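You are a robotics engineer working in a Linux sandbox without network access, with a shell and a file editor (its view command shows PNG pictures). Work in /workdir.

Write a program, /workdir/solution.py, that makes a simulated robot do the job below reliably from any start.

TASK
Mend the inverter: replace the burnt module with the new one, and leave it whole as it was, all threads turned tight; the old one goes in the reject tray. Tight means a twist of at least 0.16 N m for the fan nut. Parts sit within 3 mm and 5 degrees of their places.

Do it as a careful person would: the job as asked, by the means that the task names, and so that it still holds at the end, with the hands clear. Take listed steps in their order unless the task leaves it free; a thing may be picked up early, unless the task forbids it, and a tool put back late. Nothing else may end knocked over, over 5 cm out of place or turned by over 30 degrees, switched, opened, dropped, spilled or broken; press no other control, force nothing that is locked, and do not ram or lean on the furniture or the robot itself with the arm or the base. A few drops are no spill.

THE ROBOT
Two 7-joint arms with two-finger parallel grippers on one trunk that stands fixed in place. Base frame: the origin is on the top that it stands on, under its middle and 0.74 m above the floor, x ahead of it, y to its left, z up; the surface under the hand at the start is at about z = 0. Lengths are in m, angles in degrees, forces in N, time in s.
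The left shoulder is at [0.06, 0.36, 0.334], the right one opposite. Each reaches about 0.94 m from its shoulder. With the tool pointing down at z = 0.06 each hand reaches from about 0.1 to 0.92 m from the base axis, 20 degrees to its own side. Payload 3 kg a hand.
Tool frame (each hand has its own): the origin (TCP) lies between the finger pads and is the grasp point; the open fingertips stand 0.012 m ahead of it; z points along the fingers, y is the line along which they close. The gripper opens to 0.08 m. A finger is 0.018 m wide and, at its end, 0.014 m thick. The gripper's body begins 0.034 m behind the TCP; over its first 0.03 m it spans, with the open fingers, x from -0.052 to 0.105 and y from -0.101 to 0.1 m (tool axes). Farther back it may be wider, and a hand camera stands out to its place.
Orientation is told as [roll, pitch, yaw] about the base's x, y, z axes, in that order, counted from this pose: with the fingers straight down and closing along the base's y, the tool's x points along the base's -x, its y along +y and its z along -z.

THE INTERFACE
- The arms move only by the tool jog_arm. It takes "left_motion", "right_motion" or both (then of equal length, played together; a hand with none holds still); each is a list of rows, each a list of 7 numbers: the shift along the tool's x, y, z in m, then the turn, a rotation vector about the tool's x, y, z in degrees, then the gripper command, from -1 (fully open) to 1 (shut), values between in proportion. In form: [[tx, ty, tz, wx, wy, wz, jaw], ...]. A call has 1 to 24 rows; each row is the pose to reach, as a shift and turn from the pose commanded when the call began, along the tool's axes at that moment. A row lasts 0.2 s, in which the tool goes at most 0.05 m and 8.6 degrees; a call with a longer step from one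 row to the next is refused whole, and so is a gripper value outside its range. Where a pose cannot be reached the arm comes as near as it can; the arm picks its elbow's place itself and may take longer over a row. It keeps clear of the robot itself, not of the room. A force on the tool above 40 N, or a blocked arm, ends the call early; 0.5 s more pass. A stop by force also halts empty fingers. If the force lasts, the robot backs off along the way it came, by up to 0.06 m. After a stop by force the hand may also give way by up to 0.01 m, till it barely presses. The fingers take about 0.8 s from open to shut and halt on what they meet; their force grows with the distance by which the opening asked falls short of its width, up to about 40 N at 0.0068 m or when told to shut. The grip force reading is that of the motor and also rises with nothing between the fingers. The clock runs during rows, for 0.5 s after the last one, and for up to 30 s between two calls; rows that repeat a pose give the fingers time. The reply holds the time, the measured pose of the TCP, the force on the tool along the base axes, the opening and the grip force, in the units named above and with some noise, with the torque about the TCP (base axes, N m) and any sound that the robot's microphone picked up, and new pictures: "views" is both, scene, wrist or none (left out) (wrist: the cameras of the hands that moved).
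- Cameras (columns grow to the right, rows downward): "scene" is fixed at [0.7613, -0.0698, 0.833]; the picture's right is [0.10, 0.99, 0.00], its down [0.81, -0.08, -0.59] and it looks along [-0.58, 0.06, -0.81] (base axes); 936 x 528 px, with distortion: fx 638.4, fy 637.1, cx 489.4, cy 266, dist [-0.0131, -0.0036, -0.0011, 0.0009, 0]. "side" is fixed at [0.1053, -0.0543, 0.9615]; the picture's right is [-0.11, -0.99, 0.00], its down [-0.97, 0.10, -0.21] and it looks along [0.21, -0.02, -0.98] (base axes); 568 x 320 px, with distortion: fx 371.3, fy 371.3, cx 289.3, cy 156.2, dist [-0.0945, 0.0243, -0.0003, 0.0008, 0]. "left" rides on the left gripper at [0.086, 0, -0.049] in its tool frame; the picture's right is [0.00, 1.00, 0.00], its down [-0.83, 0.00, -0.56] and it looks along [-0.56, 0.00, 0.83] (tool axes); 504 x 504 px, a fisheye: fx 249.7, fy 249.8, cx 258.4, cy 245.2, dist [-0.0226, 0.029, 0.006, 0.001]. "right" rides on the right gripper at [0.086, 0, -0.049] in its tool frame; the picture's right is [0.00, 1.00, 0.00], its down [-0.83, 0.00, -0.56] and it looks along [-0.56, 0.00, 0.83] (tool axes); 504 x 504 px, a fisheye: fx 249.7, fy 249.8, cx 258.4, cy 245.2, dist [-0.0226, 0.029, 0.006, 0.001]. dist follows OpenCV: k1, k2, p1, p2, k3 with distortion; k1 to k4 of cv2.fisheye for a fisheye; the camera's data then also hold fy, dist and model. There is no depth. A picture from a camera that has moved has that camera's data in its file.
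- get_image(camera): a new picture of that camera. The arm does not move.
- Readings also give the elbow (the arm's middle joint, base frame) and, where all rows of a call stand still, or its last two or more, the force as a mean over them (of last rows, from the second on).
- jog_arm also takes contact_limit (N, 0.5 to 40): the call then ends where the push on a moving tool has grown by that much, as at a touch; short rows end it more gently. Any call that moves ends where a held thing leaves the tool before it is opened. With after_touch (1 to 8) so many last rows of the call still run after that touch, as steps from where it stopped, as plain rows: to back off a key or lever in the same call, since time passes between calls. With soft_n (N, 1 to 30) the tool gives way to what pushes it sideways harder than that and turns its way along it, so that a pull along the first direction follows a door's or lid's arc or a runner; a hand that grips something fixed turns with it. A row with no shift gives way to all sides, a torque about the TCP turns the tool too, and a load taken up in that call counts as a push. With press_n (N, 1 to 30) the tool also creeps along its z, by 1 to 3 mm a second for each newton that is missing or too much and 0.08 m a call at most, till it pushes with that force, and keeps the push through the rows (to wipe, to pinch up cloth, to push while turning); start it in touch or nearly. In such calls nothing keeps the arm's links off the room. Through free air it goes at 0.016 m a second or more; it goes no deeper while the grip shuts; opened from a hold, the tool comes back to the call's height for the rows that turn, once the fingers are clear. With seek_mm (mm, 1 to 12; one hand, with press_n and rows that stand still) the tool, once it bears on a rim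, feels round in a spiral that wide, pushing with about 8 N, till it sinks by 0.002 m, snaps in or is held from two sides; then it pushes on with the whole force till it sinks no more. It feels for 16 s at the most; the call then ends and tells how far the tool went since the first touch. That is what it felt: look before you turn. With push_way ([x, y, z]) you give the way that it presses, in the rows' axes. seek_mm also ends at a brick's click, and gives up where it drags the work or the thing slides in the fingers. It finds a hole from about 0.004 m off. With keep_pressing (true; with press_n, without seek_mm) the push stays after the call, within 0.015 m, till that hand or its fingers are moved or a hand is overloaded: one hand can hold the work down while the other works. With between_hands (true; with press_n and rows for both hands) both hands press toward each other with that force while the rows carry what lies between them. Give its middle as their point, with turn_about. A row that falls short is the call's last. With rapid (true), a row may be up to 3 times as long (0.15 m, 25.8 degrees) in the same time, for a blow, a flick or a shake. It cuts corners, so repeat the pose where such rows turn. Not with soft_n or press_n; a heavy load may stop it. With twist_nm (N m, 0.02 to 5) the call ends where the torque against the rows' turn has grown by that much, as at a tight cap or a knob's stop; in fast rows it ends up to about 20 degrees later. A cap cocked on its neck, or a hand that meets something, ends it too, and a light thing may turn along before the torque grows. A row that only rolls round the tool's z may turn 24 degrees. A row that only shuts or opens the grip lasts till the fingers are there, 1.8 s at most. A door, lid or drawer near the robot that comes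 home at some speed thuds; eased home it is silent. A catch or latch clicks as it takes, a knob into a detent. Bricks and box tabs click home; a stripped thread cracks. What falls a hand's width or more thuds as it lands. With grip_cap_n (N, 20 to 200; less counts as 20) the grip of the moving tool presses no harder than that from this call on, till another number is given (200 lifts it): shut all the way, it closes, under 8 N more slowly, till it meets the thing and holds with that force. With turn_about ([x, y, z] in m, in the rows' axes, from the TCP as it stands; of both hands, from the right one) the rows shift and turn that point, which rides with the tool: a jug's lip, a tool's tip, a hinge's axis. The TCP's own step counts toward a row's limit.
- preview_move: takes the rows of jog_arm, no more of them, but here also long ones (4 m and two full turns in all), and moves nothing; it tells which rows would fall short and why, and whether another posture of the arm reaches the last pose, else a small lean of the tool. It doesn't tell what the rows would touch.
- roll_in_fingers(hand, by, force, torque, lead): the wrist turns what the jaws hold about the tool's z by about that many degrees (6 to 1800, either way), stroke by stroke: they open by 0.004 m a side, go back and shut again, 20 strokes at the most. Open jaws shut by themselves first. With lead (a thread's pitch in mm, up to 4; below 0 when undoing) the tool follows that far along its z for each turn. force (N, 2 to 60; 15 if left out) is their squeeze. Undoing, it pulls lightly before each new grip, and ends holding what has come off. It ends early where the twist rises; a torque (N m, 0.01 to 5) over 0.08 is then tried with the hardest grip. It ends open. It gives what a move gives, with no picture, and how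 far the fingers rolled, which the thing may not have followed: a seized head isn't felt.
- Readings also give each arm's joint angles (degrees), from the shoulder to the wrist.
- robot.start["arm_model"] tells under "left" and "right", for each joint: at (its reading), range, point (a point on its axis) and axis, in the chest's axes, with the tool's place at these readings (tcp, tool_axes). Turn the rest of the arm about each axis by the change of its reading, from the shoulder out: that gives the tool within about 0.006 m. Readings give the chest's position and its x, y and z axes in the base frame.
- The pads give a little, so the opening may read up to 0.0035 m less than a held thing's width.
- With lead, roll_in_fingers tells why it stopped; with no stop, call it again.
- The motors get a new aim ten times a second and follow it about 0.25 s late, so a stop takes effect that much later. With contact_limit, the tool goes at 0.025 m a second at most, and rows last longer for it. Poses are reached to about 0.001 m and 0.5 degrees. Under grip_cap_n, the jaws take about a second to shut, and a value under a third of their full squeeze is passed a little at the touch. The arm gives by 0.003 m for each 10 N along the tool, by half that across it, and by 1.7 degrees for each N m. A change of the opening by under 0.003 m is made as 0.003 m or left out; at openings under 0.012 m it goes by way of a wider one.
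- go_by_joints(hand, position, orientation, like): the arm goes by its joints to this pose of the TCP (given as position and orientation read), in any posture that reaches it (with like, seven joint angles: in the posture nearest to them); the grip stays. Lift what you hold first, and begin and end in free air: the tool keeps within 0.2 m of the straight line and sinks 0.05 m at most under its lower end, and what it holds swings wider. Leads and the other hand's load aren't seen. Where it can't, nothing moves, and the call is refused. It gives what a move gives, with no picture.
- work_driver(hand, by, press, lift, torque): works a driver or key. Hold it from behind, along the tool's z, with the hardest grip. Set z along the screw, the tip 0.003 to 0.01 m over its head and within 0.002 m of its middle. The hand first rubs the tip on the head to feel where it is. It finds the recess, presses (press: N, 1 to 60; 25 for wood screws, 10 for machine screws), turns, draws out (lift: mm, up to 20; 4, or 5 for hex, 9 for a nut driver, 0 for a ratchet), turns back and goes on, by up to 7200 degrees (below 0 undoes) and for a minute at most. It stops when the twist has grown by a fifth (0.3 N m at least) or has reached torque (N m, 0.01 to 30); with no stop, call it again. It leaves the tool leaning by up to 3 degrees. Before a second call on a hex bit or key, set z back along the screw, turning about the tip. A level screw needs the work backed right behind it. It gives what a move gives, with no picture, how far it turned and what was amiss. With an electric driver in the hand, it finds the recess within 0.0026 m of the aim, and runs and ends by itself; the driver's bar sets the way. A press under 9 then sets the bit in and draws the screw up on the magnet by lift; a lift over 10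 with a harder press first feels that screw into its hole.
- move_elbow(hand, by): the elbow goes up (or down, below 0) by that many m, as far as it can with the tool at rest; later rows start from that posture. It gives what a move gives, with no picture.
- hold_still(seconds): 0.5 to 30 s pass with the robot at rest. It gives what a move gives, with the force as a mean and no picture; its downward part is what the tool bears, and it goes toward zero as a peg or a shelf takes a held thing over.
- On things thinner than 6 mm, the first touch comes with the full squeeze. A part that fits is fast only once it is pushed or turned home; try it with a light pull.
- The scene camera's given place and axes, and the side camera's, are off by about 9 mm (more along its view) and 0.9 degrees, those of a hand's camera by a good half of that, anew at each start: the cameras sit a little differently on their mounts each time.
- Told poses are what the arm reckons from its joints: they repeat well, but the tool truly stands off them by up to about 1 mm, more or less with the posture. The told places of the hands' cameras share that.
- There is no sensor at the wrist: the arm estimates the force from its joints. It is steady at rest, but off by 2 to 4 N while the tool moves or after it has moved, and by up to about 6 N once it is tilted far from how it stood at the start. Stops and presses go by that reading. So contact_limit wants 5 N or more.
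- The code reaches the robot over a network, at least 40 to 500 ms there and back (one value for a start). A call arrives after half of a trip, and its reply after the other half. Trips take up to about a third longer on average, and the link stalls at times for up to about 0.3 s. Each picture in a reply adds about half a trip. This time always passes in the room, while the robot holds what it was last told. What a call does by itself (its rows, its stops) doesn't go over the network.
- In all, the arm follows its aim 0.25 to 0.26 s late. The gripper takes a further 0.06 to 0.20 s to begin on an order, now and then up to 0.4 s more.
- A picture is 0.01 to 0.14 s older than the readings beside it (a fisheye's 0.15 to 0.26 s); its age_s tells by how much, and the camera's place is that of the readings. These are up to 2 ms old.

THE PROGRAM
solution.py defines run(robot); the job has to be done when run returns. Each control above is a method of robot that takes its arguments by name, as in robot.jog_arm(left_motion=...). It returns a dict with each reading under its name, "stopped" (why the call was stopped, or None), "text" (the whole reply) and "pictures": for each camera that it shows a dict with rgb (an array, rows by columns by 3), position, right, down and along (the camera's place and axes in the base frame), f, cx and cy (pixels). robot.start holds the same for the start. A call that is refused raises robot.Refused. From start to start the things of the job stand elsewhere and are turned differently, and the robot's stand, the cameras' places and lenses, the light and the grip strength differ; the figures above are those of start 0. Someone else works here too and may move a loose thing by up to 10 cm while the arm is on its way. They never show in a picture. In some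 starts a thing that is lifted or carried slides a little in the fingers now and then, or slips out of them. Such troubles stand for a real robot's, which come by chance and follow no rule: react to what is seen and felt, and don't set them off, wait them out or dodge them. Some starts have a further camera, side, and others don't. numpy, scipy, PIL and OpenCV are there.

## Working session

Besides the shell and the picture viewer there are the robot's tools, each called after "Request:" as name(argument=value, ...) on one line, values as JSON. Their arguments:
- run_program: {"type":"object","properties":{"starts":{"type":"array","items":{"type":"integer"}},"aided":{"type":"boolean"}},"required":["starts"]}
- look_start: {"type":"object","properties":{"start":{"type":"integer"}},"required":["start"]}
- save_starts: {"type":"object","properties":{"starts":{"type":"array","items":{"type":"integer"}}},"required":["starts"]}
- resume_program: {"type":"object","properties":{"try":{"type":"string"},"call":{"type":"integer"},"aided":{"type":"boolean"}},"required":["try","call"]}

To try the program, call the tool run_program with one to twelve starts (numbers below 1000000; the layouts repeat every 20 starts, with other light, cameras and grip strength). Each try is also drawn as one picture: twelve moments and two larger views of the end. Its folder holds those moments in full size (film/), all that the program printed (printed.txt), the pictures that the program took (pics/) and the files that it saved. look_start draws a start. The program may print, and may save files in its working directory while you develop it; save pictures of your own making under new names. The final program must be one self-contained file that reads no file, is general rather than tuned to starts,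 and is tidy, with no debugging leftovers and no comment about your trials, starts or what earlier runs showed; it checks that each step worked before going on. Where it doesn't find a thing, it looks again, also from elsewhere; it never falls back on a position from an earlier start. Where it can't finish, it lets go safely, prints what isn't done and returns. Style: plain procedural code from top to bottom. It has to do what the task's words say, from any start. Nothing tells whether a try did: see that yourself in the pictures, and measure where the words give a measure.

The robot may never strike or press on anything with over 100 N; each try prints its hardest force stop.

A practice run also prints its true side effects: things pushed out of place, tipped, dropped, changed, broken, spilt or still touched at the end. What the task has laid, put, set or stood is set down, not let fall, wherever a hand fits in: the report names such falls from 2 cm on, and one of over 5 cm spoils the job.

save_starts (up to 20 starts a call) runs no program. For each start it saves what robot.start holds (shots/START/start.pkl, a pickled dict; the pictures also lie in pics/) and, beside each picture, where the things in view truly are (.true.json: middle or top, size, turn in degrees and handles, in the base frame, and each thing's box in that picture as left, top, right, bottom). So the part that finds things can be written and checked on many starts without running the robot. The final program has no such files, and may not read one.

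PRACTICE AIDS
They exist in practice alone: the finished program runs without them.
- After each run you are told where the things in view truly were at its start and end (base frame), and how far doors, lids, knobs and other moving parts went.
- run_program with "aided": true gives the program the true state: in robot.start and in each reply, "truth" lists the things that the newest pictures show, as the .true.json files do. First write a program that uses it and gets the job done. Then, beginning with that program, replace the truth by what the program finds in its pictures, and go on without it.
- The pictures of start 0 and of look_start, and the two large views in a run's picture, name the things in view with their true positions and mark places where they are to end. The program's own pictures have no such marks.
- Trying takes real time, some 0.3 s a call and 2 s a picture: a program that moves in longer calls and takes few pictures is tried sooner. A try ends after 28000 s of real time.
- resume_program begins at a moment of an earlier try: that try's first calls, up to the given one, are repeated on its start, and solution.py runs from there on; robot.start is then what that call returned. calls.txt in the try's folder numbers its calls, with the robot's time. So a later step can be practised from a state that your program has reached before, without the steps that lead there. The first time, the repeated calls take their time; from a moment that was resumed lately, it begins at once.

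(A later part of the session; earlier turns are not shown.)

View /workdir/view/a.png

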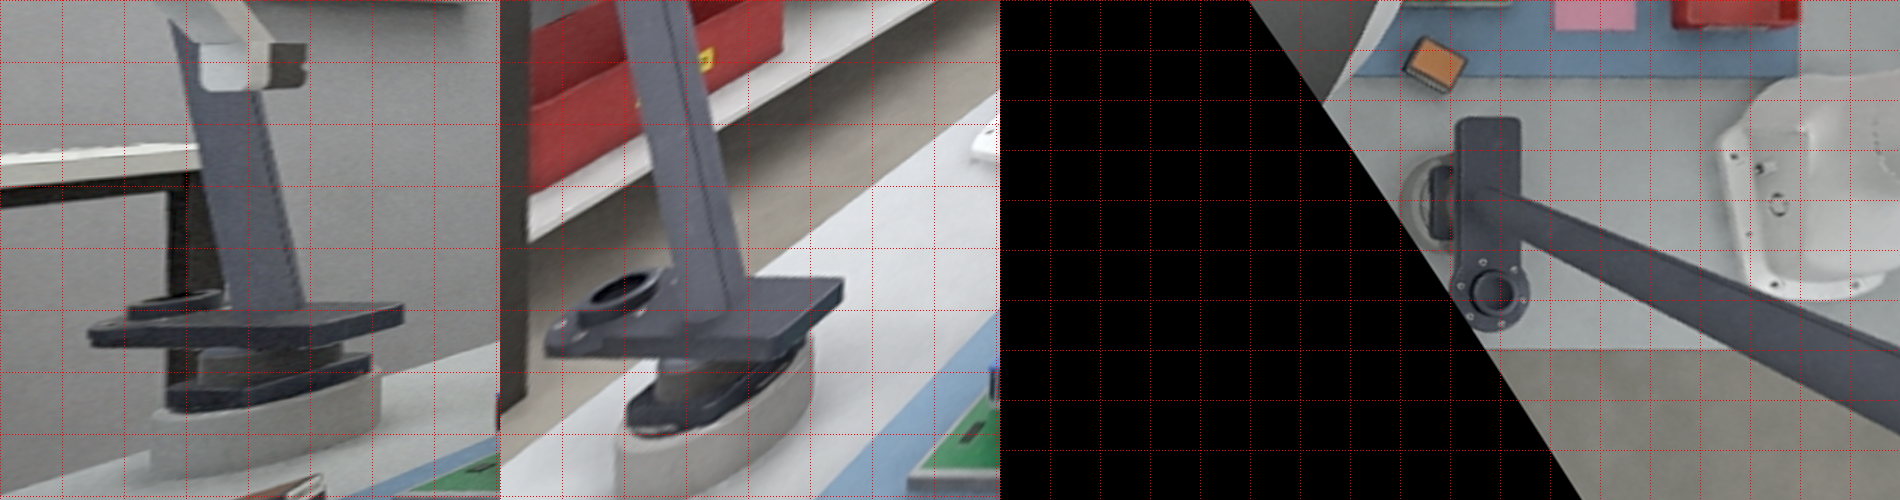

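```bash
cd /workdir; cat > dev/base1.py <<'EOF'
import numpy as np, cv2, json, pickle
from scipy.spatial.transform import Rotation as Rot

DOWN = np.diag([-1.0, 1.0, -1.0])
S = {}
class Trouble(Exception): pass

def ori(roll=0.0, pitch=0.0, yaw=0.0):
    return Rot.from_euler('xyz', [roll, pitch, yaw], degrees=True).as_matrix() @ DOWN
def rz(a):
    return Rot.from_euler('z', a, degrees=True).as_matrix()
def pose(h='left'):
    r = S['last']
    return np.array(r[h + '_position'], float), ori(*r[h + '_orientation'])
def jaw_of(w):
    return float(np.clip(1 - 2 * w / 0.08, -1, 1))
def init(robot):
    S['robot'] = robot
    S['last'] = robot.start
    S['aim'] = {h: pose(h) for h in ('left', 'right')}
    S['jaw'] = {h: (1.0 if robot.start[h + '_gripper_force'] > 8 else jaw_of(robot.start[h + '_gripper_width'])) for h in ('left', 'right')}
def split(p, R):
    q = Rot.from_matrix(R @ DOWN).as_quat()
    yaw = np.degrees(2 * np.arctan2(q[2], q[3]))
    mid = np.degrees(np.arctan2(p[1] - 0.36, p[0] - 0.06)) - 45
    yaw = (yaw - mid + 180) % 360 - 180 + mid
    return yaw, Rot.from_matrix(rz(-yaw) @ R @ DOWN).as_rotvec()
def way_to(p0, Ra, p, R, step, turn, h='left'):
    (y0, t0), (y1, t1) = split(p0, Ra), split(p, R)
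    if h != 'left': y1 = y0 + (y1 - y0 + 180) % 360 - 180
    ang = np.hypot(y1 - y0, np.degrees(np.linalg.norm(t1 - t0)))
    n = int(max(1, np.ceil(np.linalg.norm(p - p0) / step), np.ceil(ang / turn)))
    return [(p0 + (p - p0) * s, rz(y0 + (y1 - y0) * s) @ Rot.from_rotvec(t0 + (t1 - t0) * s).as_matrix() @ DOWN) for s in np.arange(1, n + 1) / n]
def rows_of(way, h='left'):
    pc, Rc = S['aim'][h]
    return [[float(v) for v in np.r_[Rc.T @ (q - pc), Rot.from_matrix(Rc.T @ Q).as_rotvec(degrees=True), S['jaw'][h]]] for q, Q in way]
def move(p=None, R=None, jaw=None, step=0.04, turn=7.5, hold=0, h='left', loaded=False, **kw):
    p0, Ra = S['aim'][h]
    p = p0 if p is None else np.array(p, float)
    R = Ra if R is None else R
    if jaw is not None: S['jaw'][h] = jaw
    way = way_to(p0, Ra, p, R, step, turn, h)
    way += [way[-1]] * hold
    while way:
        part, way = way[:24], way[24:]
        r = S['last'] = S['robot'].jog_arm(**{h + '_motion': rows_of(part, h)}, **kw)
        q, Q = pose(h)
        if 'press_n' in kw or 'soft_n' in kw:
            S['aim'][h] = (q, Q); return r
        if r['stopped']:
            d = (p - p0) / max(1e-9, np.linalg.norm(p - p0))
            if 'contact_limit' in kw and 'as was asked' in r['stopped']:
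                S['aim'][h] = (p0 + d * ((q - p0) @ d), R); return r
            print(r['text']); raise Trouble(r['stopped'])
        S['aim'][h] = part[-1]
        if not loaded and np.linalg.norm(q - part[-1][0]) > 0.005:
            print(r['text']); raise Trouble('fell short')
    if not loaded and 'contact_limit' not in kw and np.linalg.norm(p - p0) > 0.01:
        S['aim'][h] = (p + 0.3 * (q - p), R)
    return r
def rows_call(rows, h='left', **kw):
    pc, Rc = S['aim'][h]
    r = S['last'] = S['robot'].jog_arm(**{h + '_motion': [[float(v) for v in row] for row in rows]}, **kw)
    S['jaw'][h] = rows[-1][6]
    if r['stopped'] or 'press_n' in kw or 'soft_n' in kw:
        S['aim'][h] = pose(h)
    else:
        S['aim'][h] = (pc + Rc @ np.array(rows[-1][:3]), Rc @ Rot.from_rotvec(rows[-1][3:6], degrees=True).as_matrix())
    return r
def spin(deg, jaw, dz=0.0, each=23.5):
    n = int(np.ceil(abs(deg) / each))
    return [[0, 0, dz, 0, 0, deg * (i + 1) / n, jaw] for i in range(n)]
def grip(jaw, h='left', **kw):
    return rows_call([[0, 0, 0, 0, 0, 0, jaw]], h, **kw)
def short(tag, h='left'):
    r = S['last']
    d = (np.array(r[h + '_position']) - S['aim'][h][0]) * 1000
    print(tag, 't=%.1f' % r['time_s'], r[h + '_position'], 'd', d.round(1), r[h + '_orientation'], 'F', r[h + '_force'], 'T', r[h + '_ft_torque'][2], 'w', r[h + '_gripper_width'], r[h + '_gripper_force'], np.round(r[h + '_joint angles']).astype(int).tolist(), 'STOP' if r['stopped'] else '', [l[:150] for l in r['text'].split('\n') if not l.startswith(('left', 'right', 'chest', 'time_s', 'stopped in'))] or '')
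N = [0]
def snap(tag='', h='left'):
    r = S['robot'].get_image(camera=h)
    N[0] += 1
    with open('s%03d_%s.pkl' % (N[0], tag), 'wb') as f: pickle.dump({'pic': r['pictures'][h], 'last': {k: v for k, v in S['last'].items() if k != 'pictures'}, 'r': {k: v for k, v in r.items() if k != 'pictures'}}, f)
    return r
def tr(r, name):
    print('   truth', [(t['name'], t.get('centre'), t['yaw'], t.get('tilt')) for t in r.get('truth', []) if any(n in t['name'] for n in name.split())])
def down(z, limit=5, h='left'):
    p = S['aim'][h][0]
    return move([p[0], p[1], z], contact_limit=limit, step=0.002, h=h)
def up(z, h='left', **kw):
    p = S['aim'][h][0]
    return move([p[0], p[1], z], h=h, **kw)
CAM = np.array([0.086, 0, -0.049])
CAMDIR = np.array([-0.56, 0, 0.83]) / np.hypot(0.56, 0.83)
def view_pose(target, dist, R):
    return np.array(target) - R @ CAMDIR * dist - R @ CAM
EOF
cat > dev/ex6.py <<'EOF'

def probe(cx, cy, ztop, zlow, offs):
    for dx, dy in offs:
        move([cx + dx, cy + dy, ztop], hold=1)
        down(zlow); short('probe %.1f %.1f' % (dx * 1000, dy * 1000))
        up(ztop, step=0.005, loaded=True)

def run(robot):
    init(robot)
    cx, cy = 0.3025, 0.044
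    h = 'right'
    move([0.42, -0.14, 0.12], ori(0, 0, 0), h=h); up(0.04, h); down(0.025, h=h); short('burnt down', h)
    grip(jaw_of(0.05), h); up(0.3, h); move([0.30, -0.62, 0.40], h=h); short('parked', h)
    M = ori(0, 0, -199)
    D = ori(0, 0, -90)
    move([0.36, 0.1, 0.2], D)
    move([0.272, -0.095, 0.14], M, jaw=jaw_of(0.056), hold=1); short('over new'); snap('new')
    move([0.272, -0.095, 0.07], hold=1); snap('new')
    move([0.272, -0.095, 0.033], step=0.01, contact_limit=6); short('at new'); snap('new')
    grip(1); short('new'); snap('newheld')
    up(0.12, hold=1); tr(snap('newheld'), 'new')
    move([cx, cy, 0.12], D, hold=1); tr(snap('newheld'), 'new')
    move([cx, cy, 0.062], hold=1, step=0.01); short('over socket'); tr(snap('newheld'), 'new')
    probe(cx, cy, 0.060, 0.049, [(0.003, 0), (0.002, 0), (0.001, 0), (-0.001, 0), (-0.002, 0), (0, 0.002), (0, -0.002)])
    move([cx, cy, 0.060], hold=1)
    down(0.04); short('touch'); tr(snap('newheld'), 'new')
    for k in range(9):
        r = move(S['aim']['left'][0] - [0, 0, 0.001], hold=1, loaded=True); short('push')
        if 'click' in r['text']: break
    tr(snap('newheld'), 'new')
    grip(jaw_of(0.046)); short('open')
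    up(0.08, hold=1); tr(snap('seated'), 'new chassis')
    up(0.12, hold=1); snap('seated')
    move([0.294, 0.244, 0.12], D, jaw=jaw_of(0.066), hold=1); snap('sink')
    up(0.07, hold=1); snap('sink')
    up(0.035, step=0.01); grip(1); short('sink'); snap('sinkheld')
    up(0.125)
    move([cx, cy, 0.125], hold=1); snap('sinkheld')
    up(0.116, hold=1); short('over'); tr(snap('sinkheld'), 'sink')
    probe(cx, cy, 0.116, 0.106, [(0.003, 0), (0.002, 0), (0.001, 0), (-0.001, 0), (-0.002, 0), (0, 0.002), (0, 0.001), (0, -0.001), (0, -0.002)])
    move([cx, cy, 0.116], hold=1)
    down(0.066); short('sink down'); tr(snap('sinkheld'), 'sink')
EOF
cat dev/base1.py dev/ex6.py > solution.py
```

```text
(no output)
```

Request:
resume_program(try="runs/005_start0", call=146, aided=true)

```text
start 0: the program crashed; ended at 289 s after 12 calls; force stops 1, the hardest at 40 N; side effects: md base is still touched; picture: runs/008_start0/film.png
truly, at the start (base frame, m): finned heat sink middle [0.304, 0.045, 0.06], turned -90.0 degrees; fan bracket middle [0.304, 0.045, 0.084], turned -90.0 degrees; new module middle [0.272, -0.096, 0.021], turned -20.0 degrees; fan nut middle [0.304, 0.107, 0.085], turned -90.0 degrees; fan nut middle [0.304, -0.017, 0.085], turned -90.0 degrees; burnt module middle [0.304, 0.045, 0.035], turned -90.0 degrees; reject tray top [0.287, -0.27, 0.012], turned -90.0 degrees; inverter leaflet middle [0.615, 0.004, 0.133], turned -94.0 degrees; inverter chassis middle [0.322, 0.045, 0.047], turned -90.0 degrees; repair kit board middle [0.327, 0.045, 0.006], turned -90.0 degrees; reject tray middle [0.287, -0.27, 0.023], turned -90.0 degrees
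truly, at the end (base frame, m): finned heat sink middle [0.294, 0.244, 0.023], turned -90.0 degrees; fan bracket middle [0.389, 0.244, 0.017], turned -90.0 degrees; new module middle [0.272, -0.095, 0.021], turned -19.0 degrees; fan nut middle [0.393, 0.364, 0.015], turned -148.0 degrees; fan nut middle [0.333, 0.364, 0.015], turned -158.0 degrees; burnt module middle [0.42, -0.14, 0.018], turned 180.0 degrees; reject tray top [0.287, -0.27, 0.012], turned -90.0 degrees; repair kit board middle [0.327, 0.045, 0.006], turned -90.0 degrees; inverter chassis middle [0.32, 0.044, 0.047], turned -90.0 degrees; reject tray middle [0.287, -0.27, 0.023], turned -90.0 degrees; inverter leaflet middle [0.615, 0.004, 0.133], turned -94.0 degrees
burnt down t=271.1 [0.4207, -0.1397, 0.031] d [0.6 0.3 0. ] [0.0, -0.1, 0.1] F [0.5, 2.3, 0.4] T -0.03 w 0.0352 40.1 [30, 20, 1, 150, -3, 10, 34] STOP 
parked t=277.7 [0.2982, -0.6201, 0.3991] d [-1.3 -0.1 -0.6] [0.3, -0.2, 0.2] F [-1.8, -0.3, -0.6] T 0.0 w 0.0502 0.0 [2, -50, -38, 142, -28, 82, -21]  
over new t=284.9 [0.2723, -0.095, 0.1408] d [0.2 0.  0.6] [-0.2, 0.0, 160.9] F [0.9, 0.3, -0.2] T -0.18 w 0.0558 0.0 [-43, -33, 110, 134, 47, 44, -166]  
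time_s: 288.8
left_position: [0.2724, -0.0948, 0.0505]
left_orientation: [-0.4, 0.1, 161.2]
left_force: [-1.6, 0.4, 0.3]
left_ft_torque: [-0.13, -0.29, 0.11]
left_gripper_width: 0.0558
left_gripper_force: 0.0
left_joint angles: [-56.0, -42.3, 126.5, 130.7, 60.4, 38.1, -174.2]
left_elbow: [-0.0242, 0.116, 0.5351]
right_position: [0.2986, -0.6201, 0.3992]
right_orientation: [0.0, -0.1, 0.1]
right_force: [-2.6, -0.7, -1.6]
right_ft_torque: [0.1, -0.11, -0.03]
right_gripper_width: 0.0502
right_gripper_force: 0.2
right_joint angles: [1.7, -49.5, -37.6, 142.2, -28.0, 81.6, -20.6]
right_elbow: [-0.136, -0.4159, 0.5891]
left joints allow a turn about the tool's z of: [60.0, -40.0]
chest position: [-0.0001, -0.0001, 0.3341]
chest axes: [[1.0, 0.0, 0.0], [0.0, 1.0, 0.0], [0.0, 0.0, 1.0]]
stops so far: 1, the hardest at 40 N
stopped in row 3 (left hand): the force on the tool passed its limit at 40 N (the readings are from after the stop); the commanded pose is now the measured one
Traceback (most recent call last):
  File "solution.py", line 115, in run
    move([0.272, -0.095, 0.033], step=0.01, contact_limit=6); short('at new'); snap('new')
    ~~~~^^^^^^^^^^^^^^^^^^^^^^^^^^^^^^^^^^^^^^^^^^^^^^^^^^^^
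  File "solution.py", line 54, in move
    print(r['text']); raise Trouble(r['stopped'])
                      ^^^^^^^^^^^^^^^^^^^^^^^^^^^
<run_path>.Trouble: stopped in row 3 (left hand): the force on the tool passed its limit at 40 N (the readings are from after the stop); the commanded pose is now the measured one
```

```bash
cd /workdir; D=$(ls -d runs/008*); cut -c1-200 $D/printed.txt | head -32; tail -1 $D/calls.txt
```

```text
burnt down t=271.1 [0.4207, -0.1397, 0.031] d [0.6 0.3 0. ] [0.0, -0.1, 0.1] F [0.5, 2.3, 0.4] T -0.03 w 0.0352 40.1 [30, 20, 1, 150, -3, 10, 34] STOP 
parked t=277.7 [0.2982, -0.6201, 0.3991] d [-1.3 -0.1 -0.6] [0.3, -0.2, 0.2] F [-1.8, -0.3, -0.6] T 0.0 w 0.0502 0.0 [2, -50, -38, 142, -28, 82, -21]  
over new t=284.9 [0.2723, -0.095, 0.1408] d [0.2 0.  0.6] [-0.2, 0.0, 160.9] F [0.9, 0.3, -0.2] T -0.18 w 0.0558 0.0 [-43, -33, 110, 134, 47, 44, -166]  
time_s: 288.8
left_position: [0.2724, -0.0948, 0.0505]
left_orientation: [-0.4, 0.1, 161.2]
left_force: [-1.6, 0.4, 0.3]
left_ft_torque: [-0.13, -0.29, 0.11]
left_gripper_width: 0.0558
left_gripper_force: 0.0
left_joint angles: [-56.0, -42.3, 126.5, 130.7, 60.4, 38.1, -174.2]
left_elbow: [-0.0242, 0.116, 0.5351]
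right_position: [0.2986, -0.6201, 0.3992]
right_orientation: [0.0, -0.1, 0.1]
right_force: [-2.6, -0.7, -1.6]
right_ft_torque: [0.1, -0.11, -0.03]
right_gripper_width: 0.0502
right_gripper_force: 0.2
right_joint angles: [1.7, -49.5, -37.6, 142.2, -28.0, 81.6, -20.6]
right_elbow: [-0.136, -0.4159, 0.5891]
left joints allow a turn about the tool's z of: [60.0, -40.0]
chest position: [-0.0001, -0.0001, 0.3341]
chest axes: [[1.0, 0.0, 0.0], [0.0, 1.0, 0.0], [0.0, 0.0, 1.0]]
stops so far: 1, the hardest at 40 N
stopped in row 3 (left hand): the force on the tool passed its limit at 40 N (the readings are from after the stop); the commanded pose is now the measured one
Traceback (most recent call last):
  File "solution.py", line 115, in run
    move([0.272, -0.095, 0.033], step=0.01, contact_limit=6); short('at new'); snap('new')
158 288.8 s jog_arm
```

```bash
cd /workdir; cat >> dev/base1.py <<'EOF'
def posture(p, R):
    q1 = -np.degrees(np.arctan2(p[1] - 0.36, p[0] - 0.06))
    return [float(q1), 10.0, 0.0, 145.0, 0.0, 25.0, float(split(p, R)[0] + q1)]
def goj(p, R):
    p = np.array(p, float)
    e = Rot.from_matrix(R @ DOWN).as_euler('xyz', degrees=True)
    S['last'] = S['robot'].go_by_joints(hand='left', position=[float(v) for v in p], orientation=[float(v) for v in e], like=posture(p, R))
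    S['aim']['left'] = (p, R)
def preview(poses):
    r = S['robot'].preview_move(left_motion=rows_of(poses))
    print('   preview', [l[:300] for l in r['text'].split('\n') if not l.startswith(('left_', 'right_', 'chest', 'time_s'))], [k for k in r if not k.startswith(('left_', 'right_', 'chest'))])
EOF
cat > dev/ex7.py <<'EOF'

def run(robot):
    init(robot)
    T = {t['name']: t for t in robot.start['truth'] if 'centre' in t}
    cx, cy = T['fan bracket']['centre'][:2]
    p = pose('right')[0]
    move([p[0] - 0.05, min(p[1], -0.3), 0.40], h='right'); move([0.30, -0.62, 0.40], h='right'); short('parked', 'right')
    up(0.36)
    goj([0.36, 0.0, 0.33], ori(0, 30, 0)); short('goj'); move(hold=1); snap('over')
    move([0.36, -0.2, 0.33], hold=1); short('over2'); snap('over')
    goj([cx, cy, 0.17], ori(0, 0, -90)); short('goj'); move(hold=1); snap('cal')
    for yaw, z in ((-150, 0.15), (-210, 0.17), (-90, 0.135), (-30, 0.15), (30, 0.17)):
        move([cx, cy, z], ori(0, 0, yaw), hold=1); snap('cal')
    short('yaws')
    for R in (ori(0, 28, 0), ori(20, 10, -45), ori(-20, 10, -90), ori(0, 28, -90)):
        move(view_pose([cx + 0.01, cy, 0.07], 0.19, R), R, hold=1); short('tilt'); snap('cal')
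    move([cx, cy, 0.16], ori(0, 0, -90))
    tx, ty = cx - 0.017, cy - 0.315
    move([tx, ty + 0.015, 0.14], ori(0, 0, -90), hold=1); short('tray'); snap('tray')
    preview([(np.array([tx, ty + 0.015, z]), ori(0, 0, -90)) for z in (0.1, 0.06, 0.035)])
    m = T['new module']; mx, my = m['centre'][:2]
    goj([max(mx, 0.2), my, 0.17], ori(0, 0, -90)); short('goj'); move(hold=1); tr(snap('new'), 'new')
    for k in range(4):
        R = ori(0, 0, m['yaw'] + 90 * k)
        way = way_to(*S['aim']['left'], np.array([mx, my, 0.15]), R, 0.1, 30) + [(np.array([mx, my, z]), R) for z in (0.11, 0.09, 0.07, 0.05, 0.03)]
        print(round(split(way[-1][0], R)[0]), len(way)); preview(way)
    for yaw in (-180, -135, -45):
        move([max(mx, 0.2), my, 0.13], ori(0, 0, yaw), hold=1); tr(snap('new'), 'new')
    short('end')
EOF
cat dev/base1.py dev/ex7.py > solution.py
```

```text
(no output)
```

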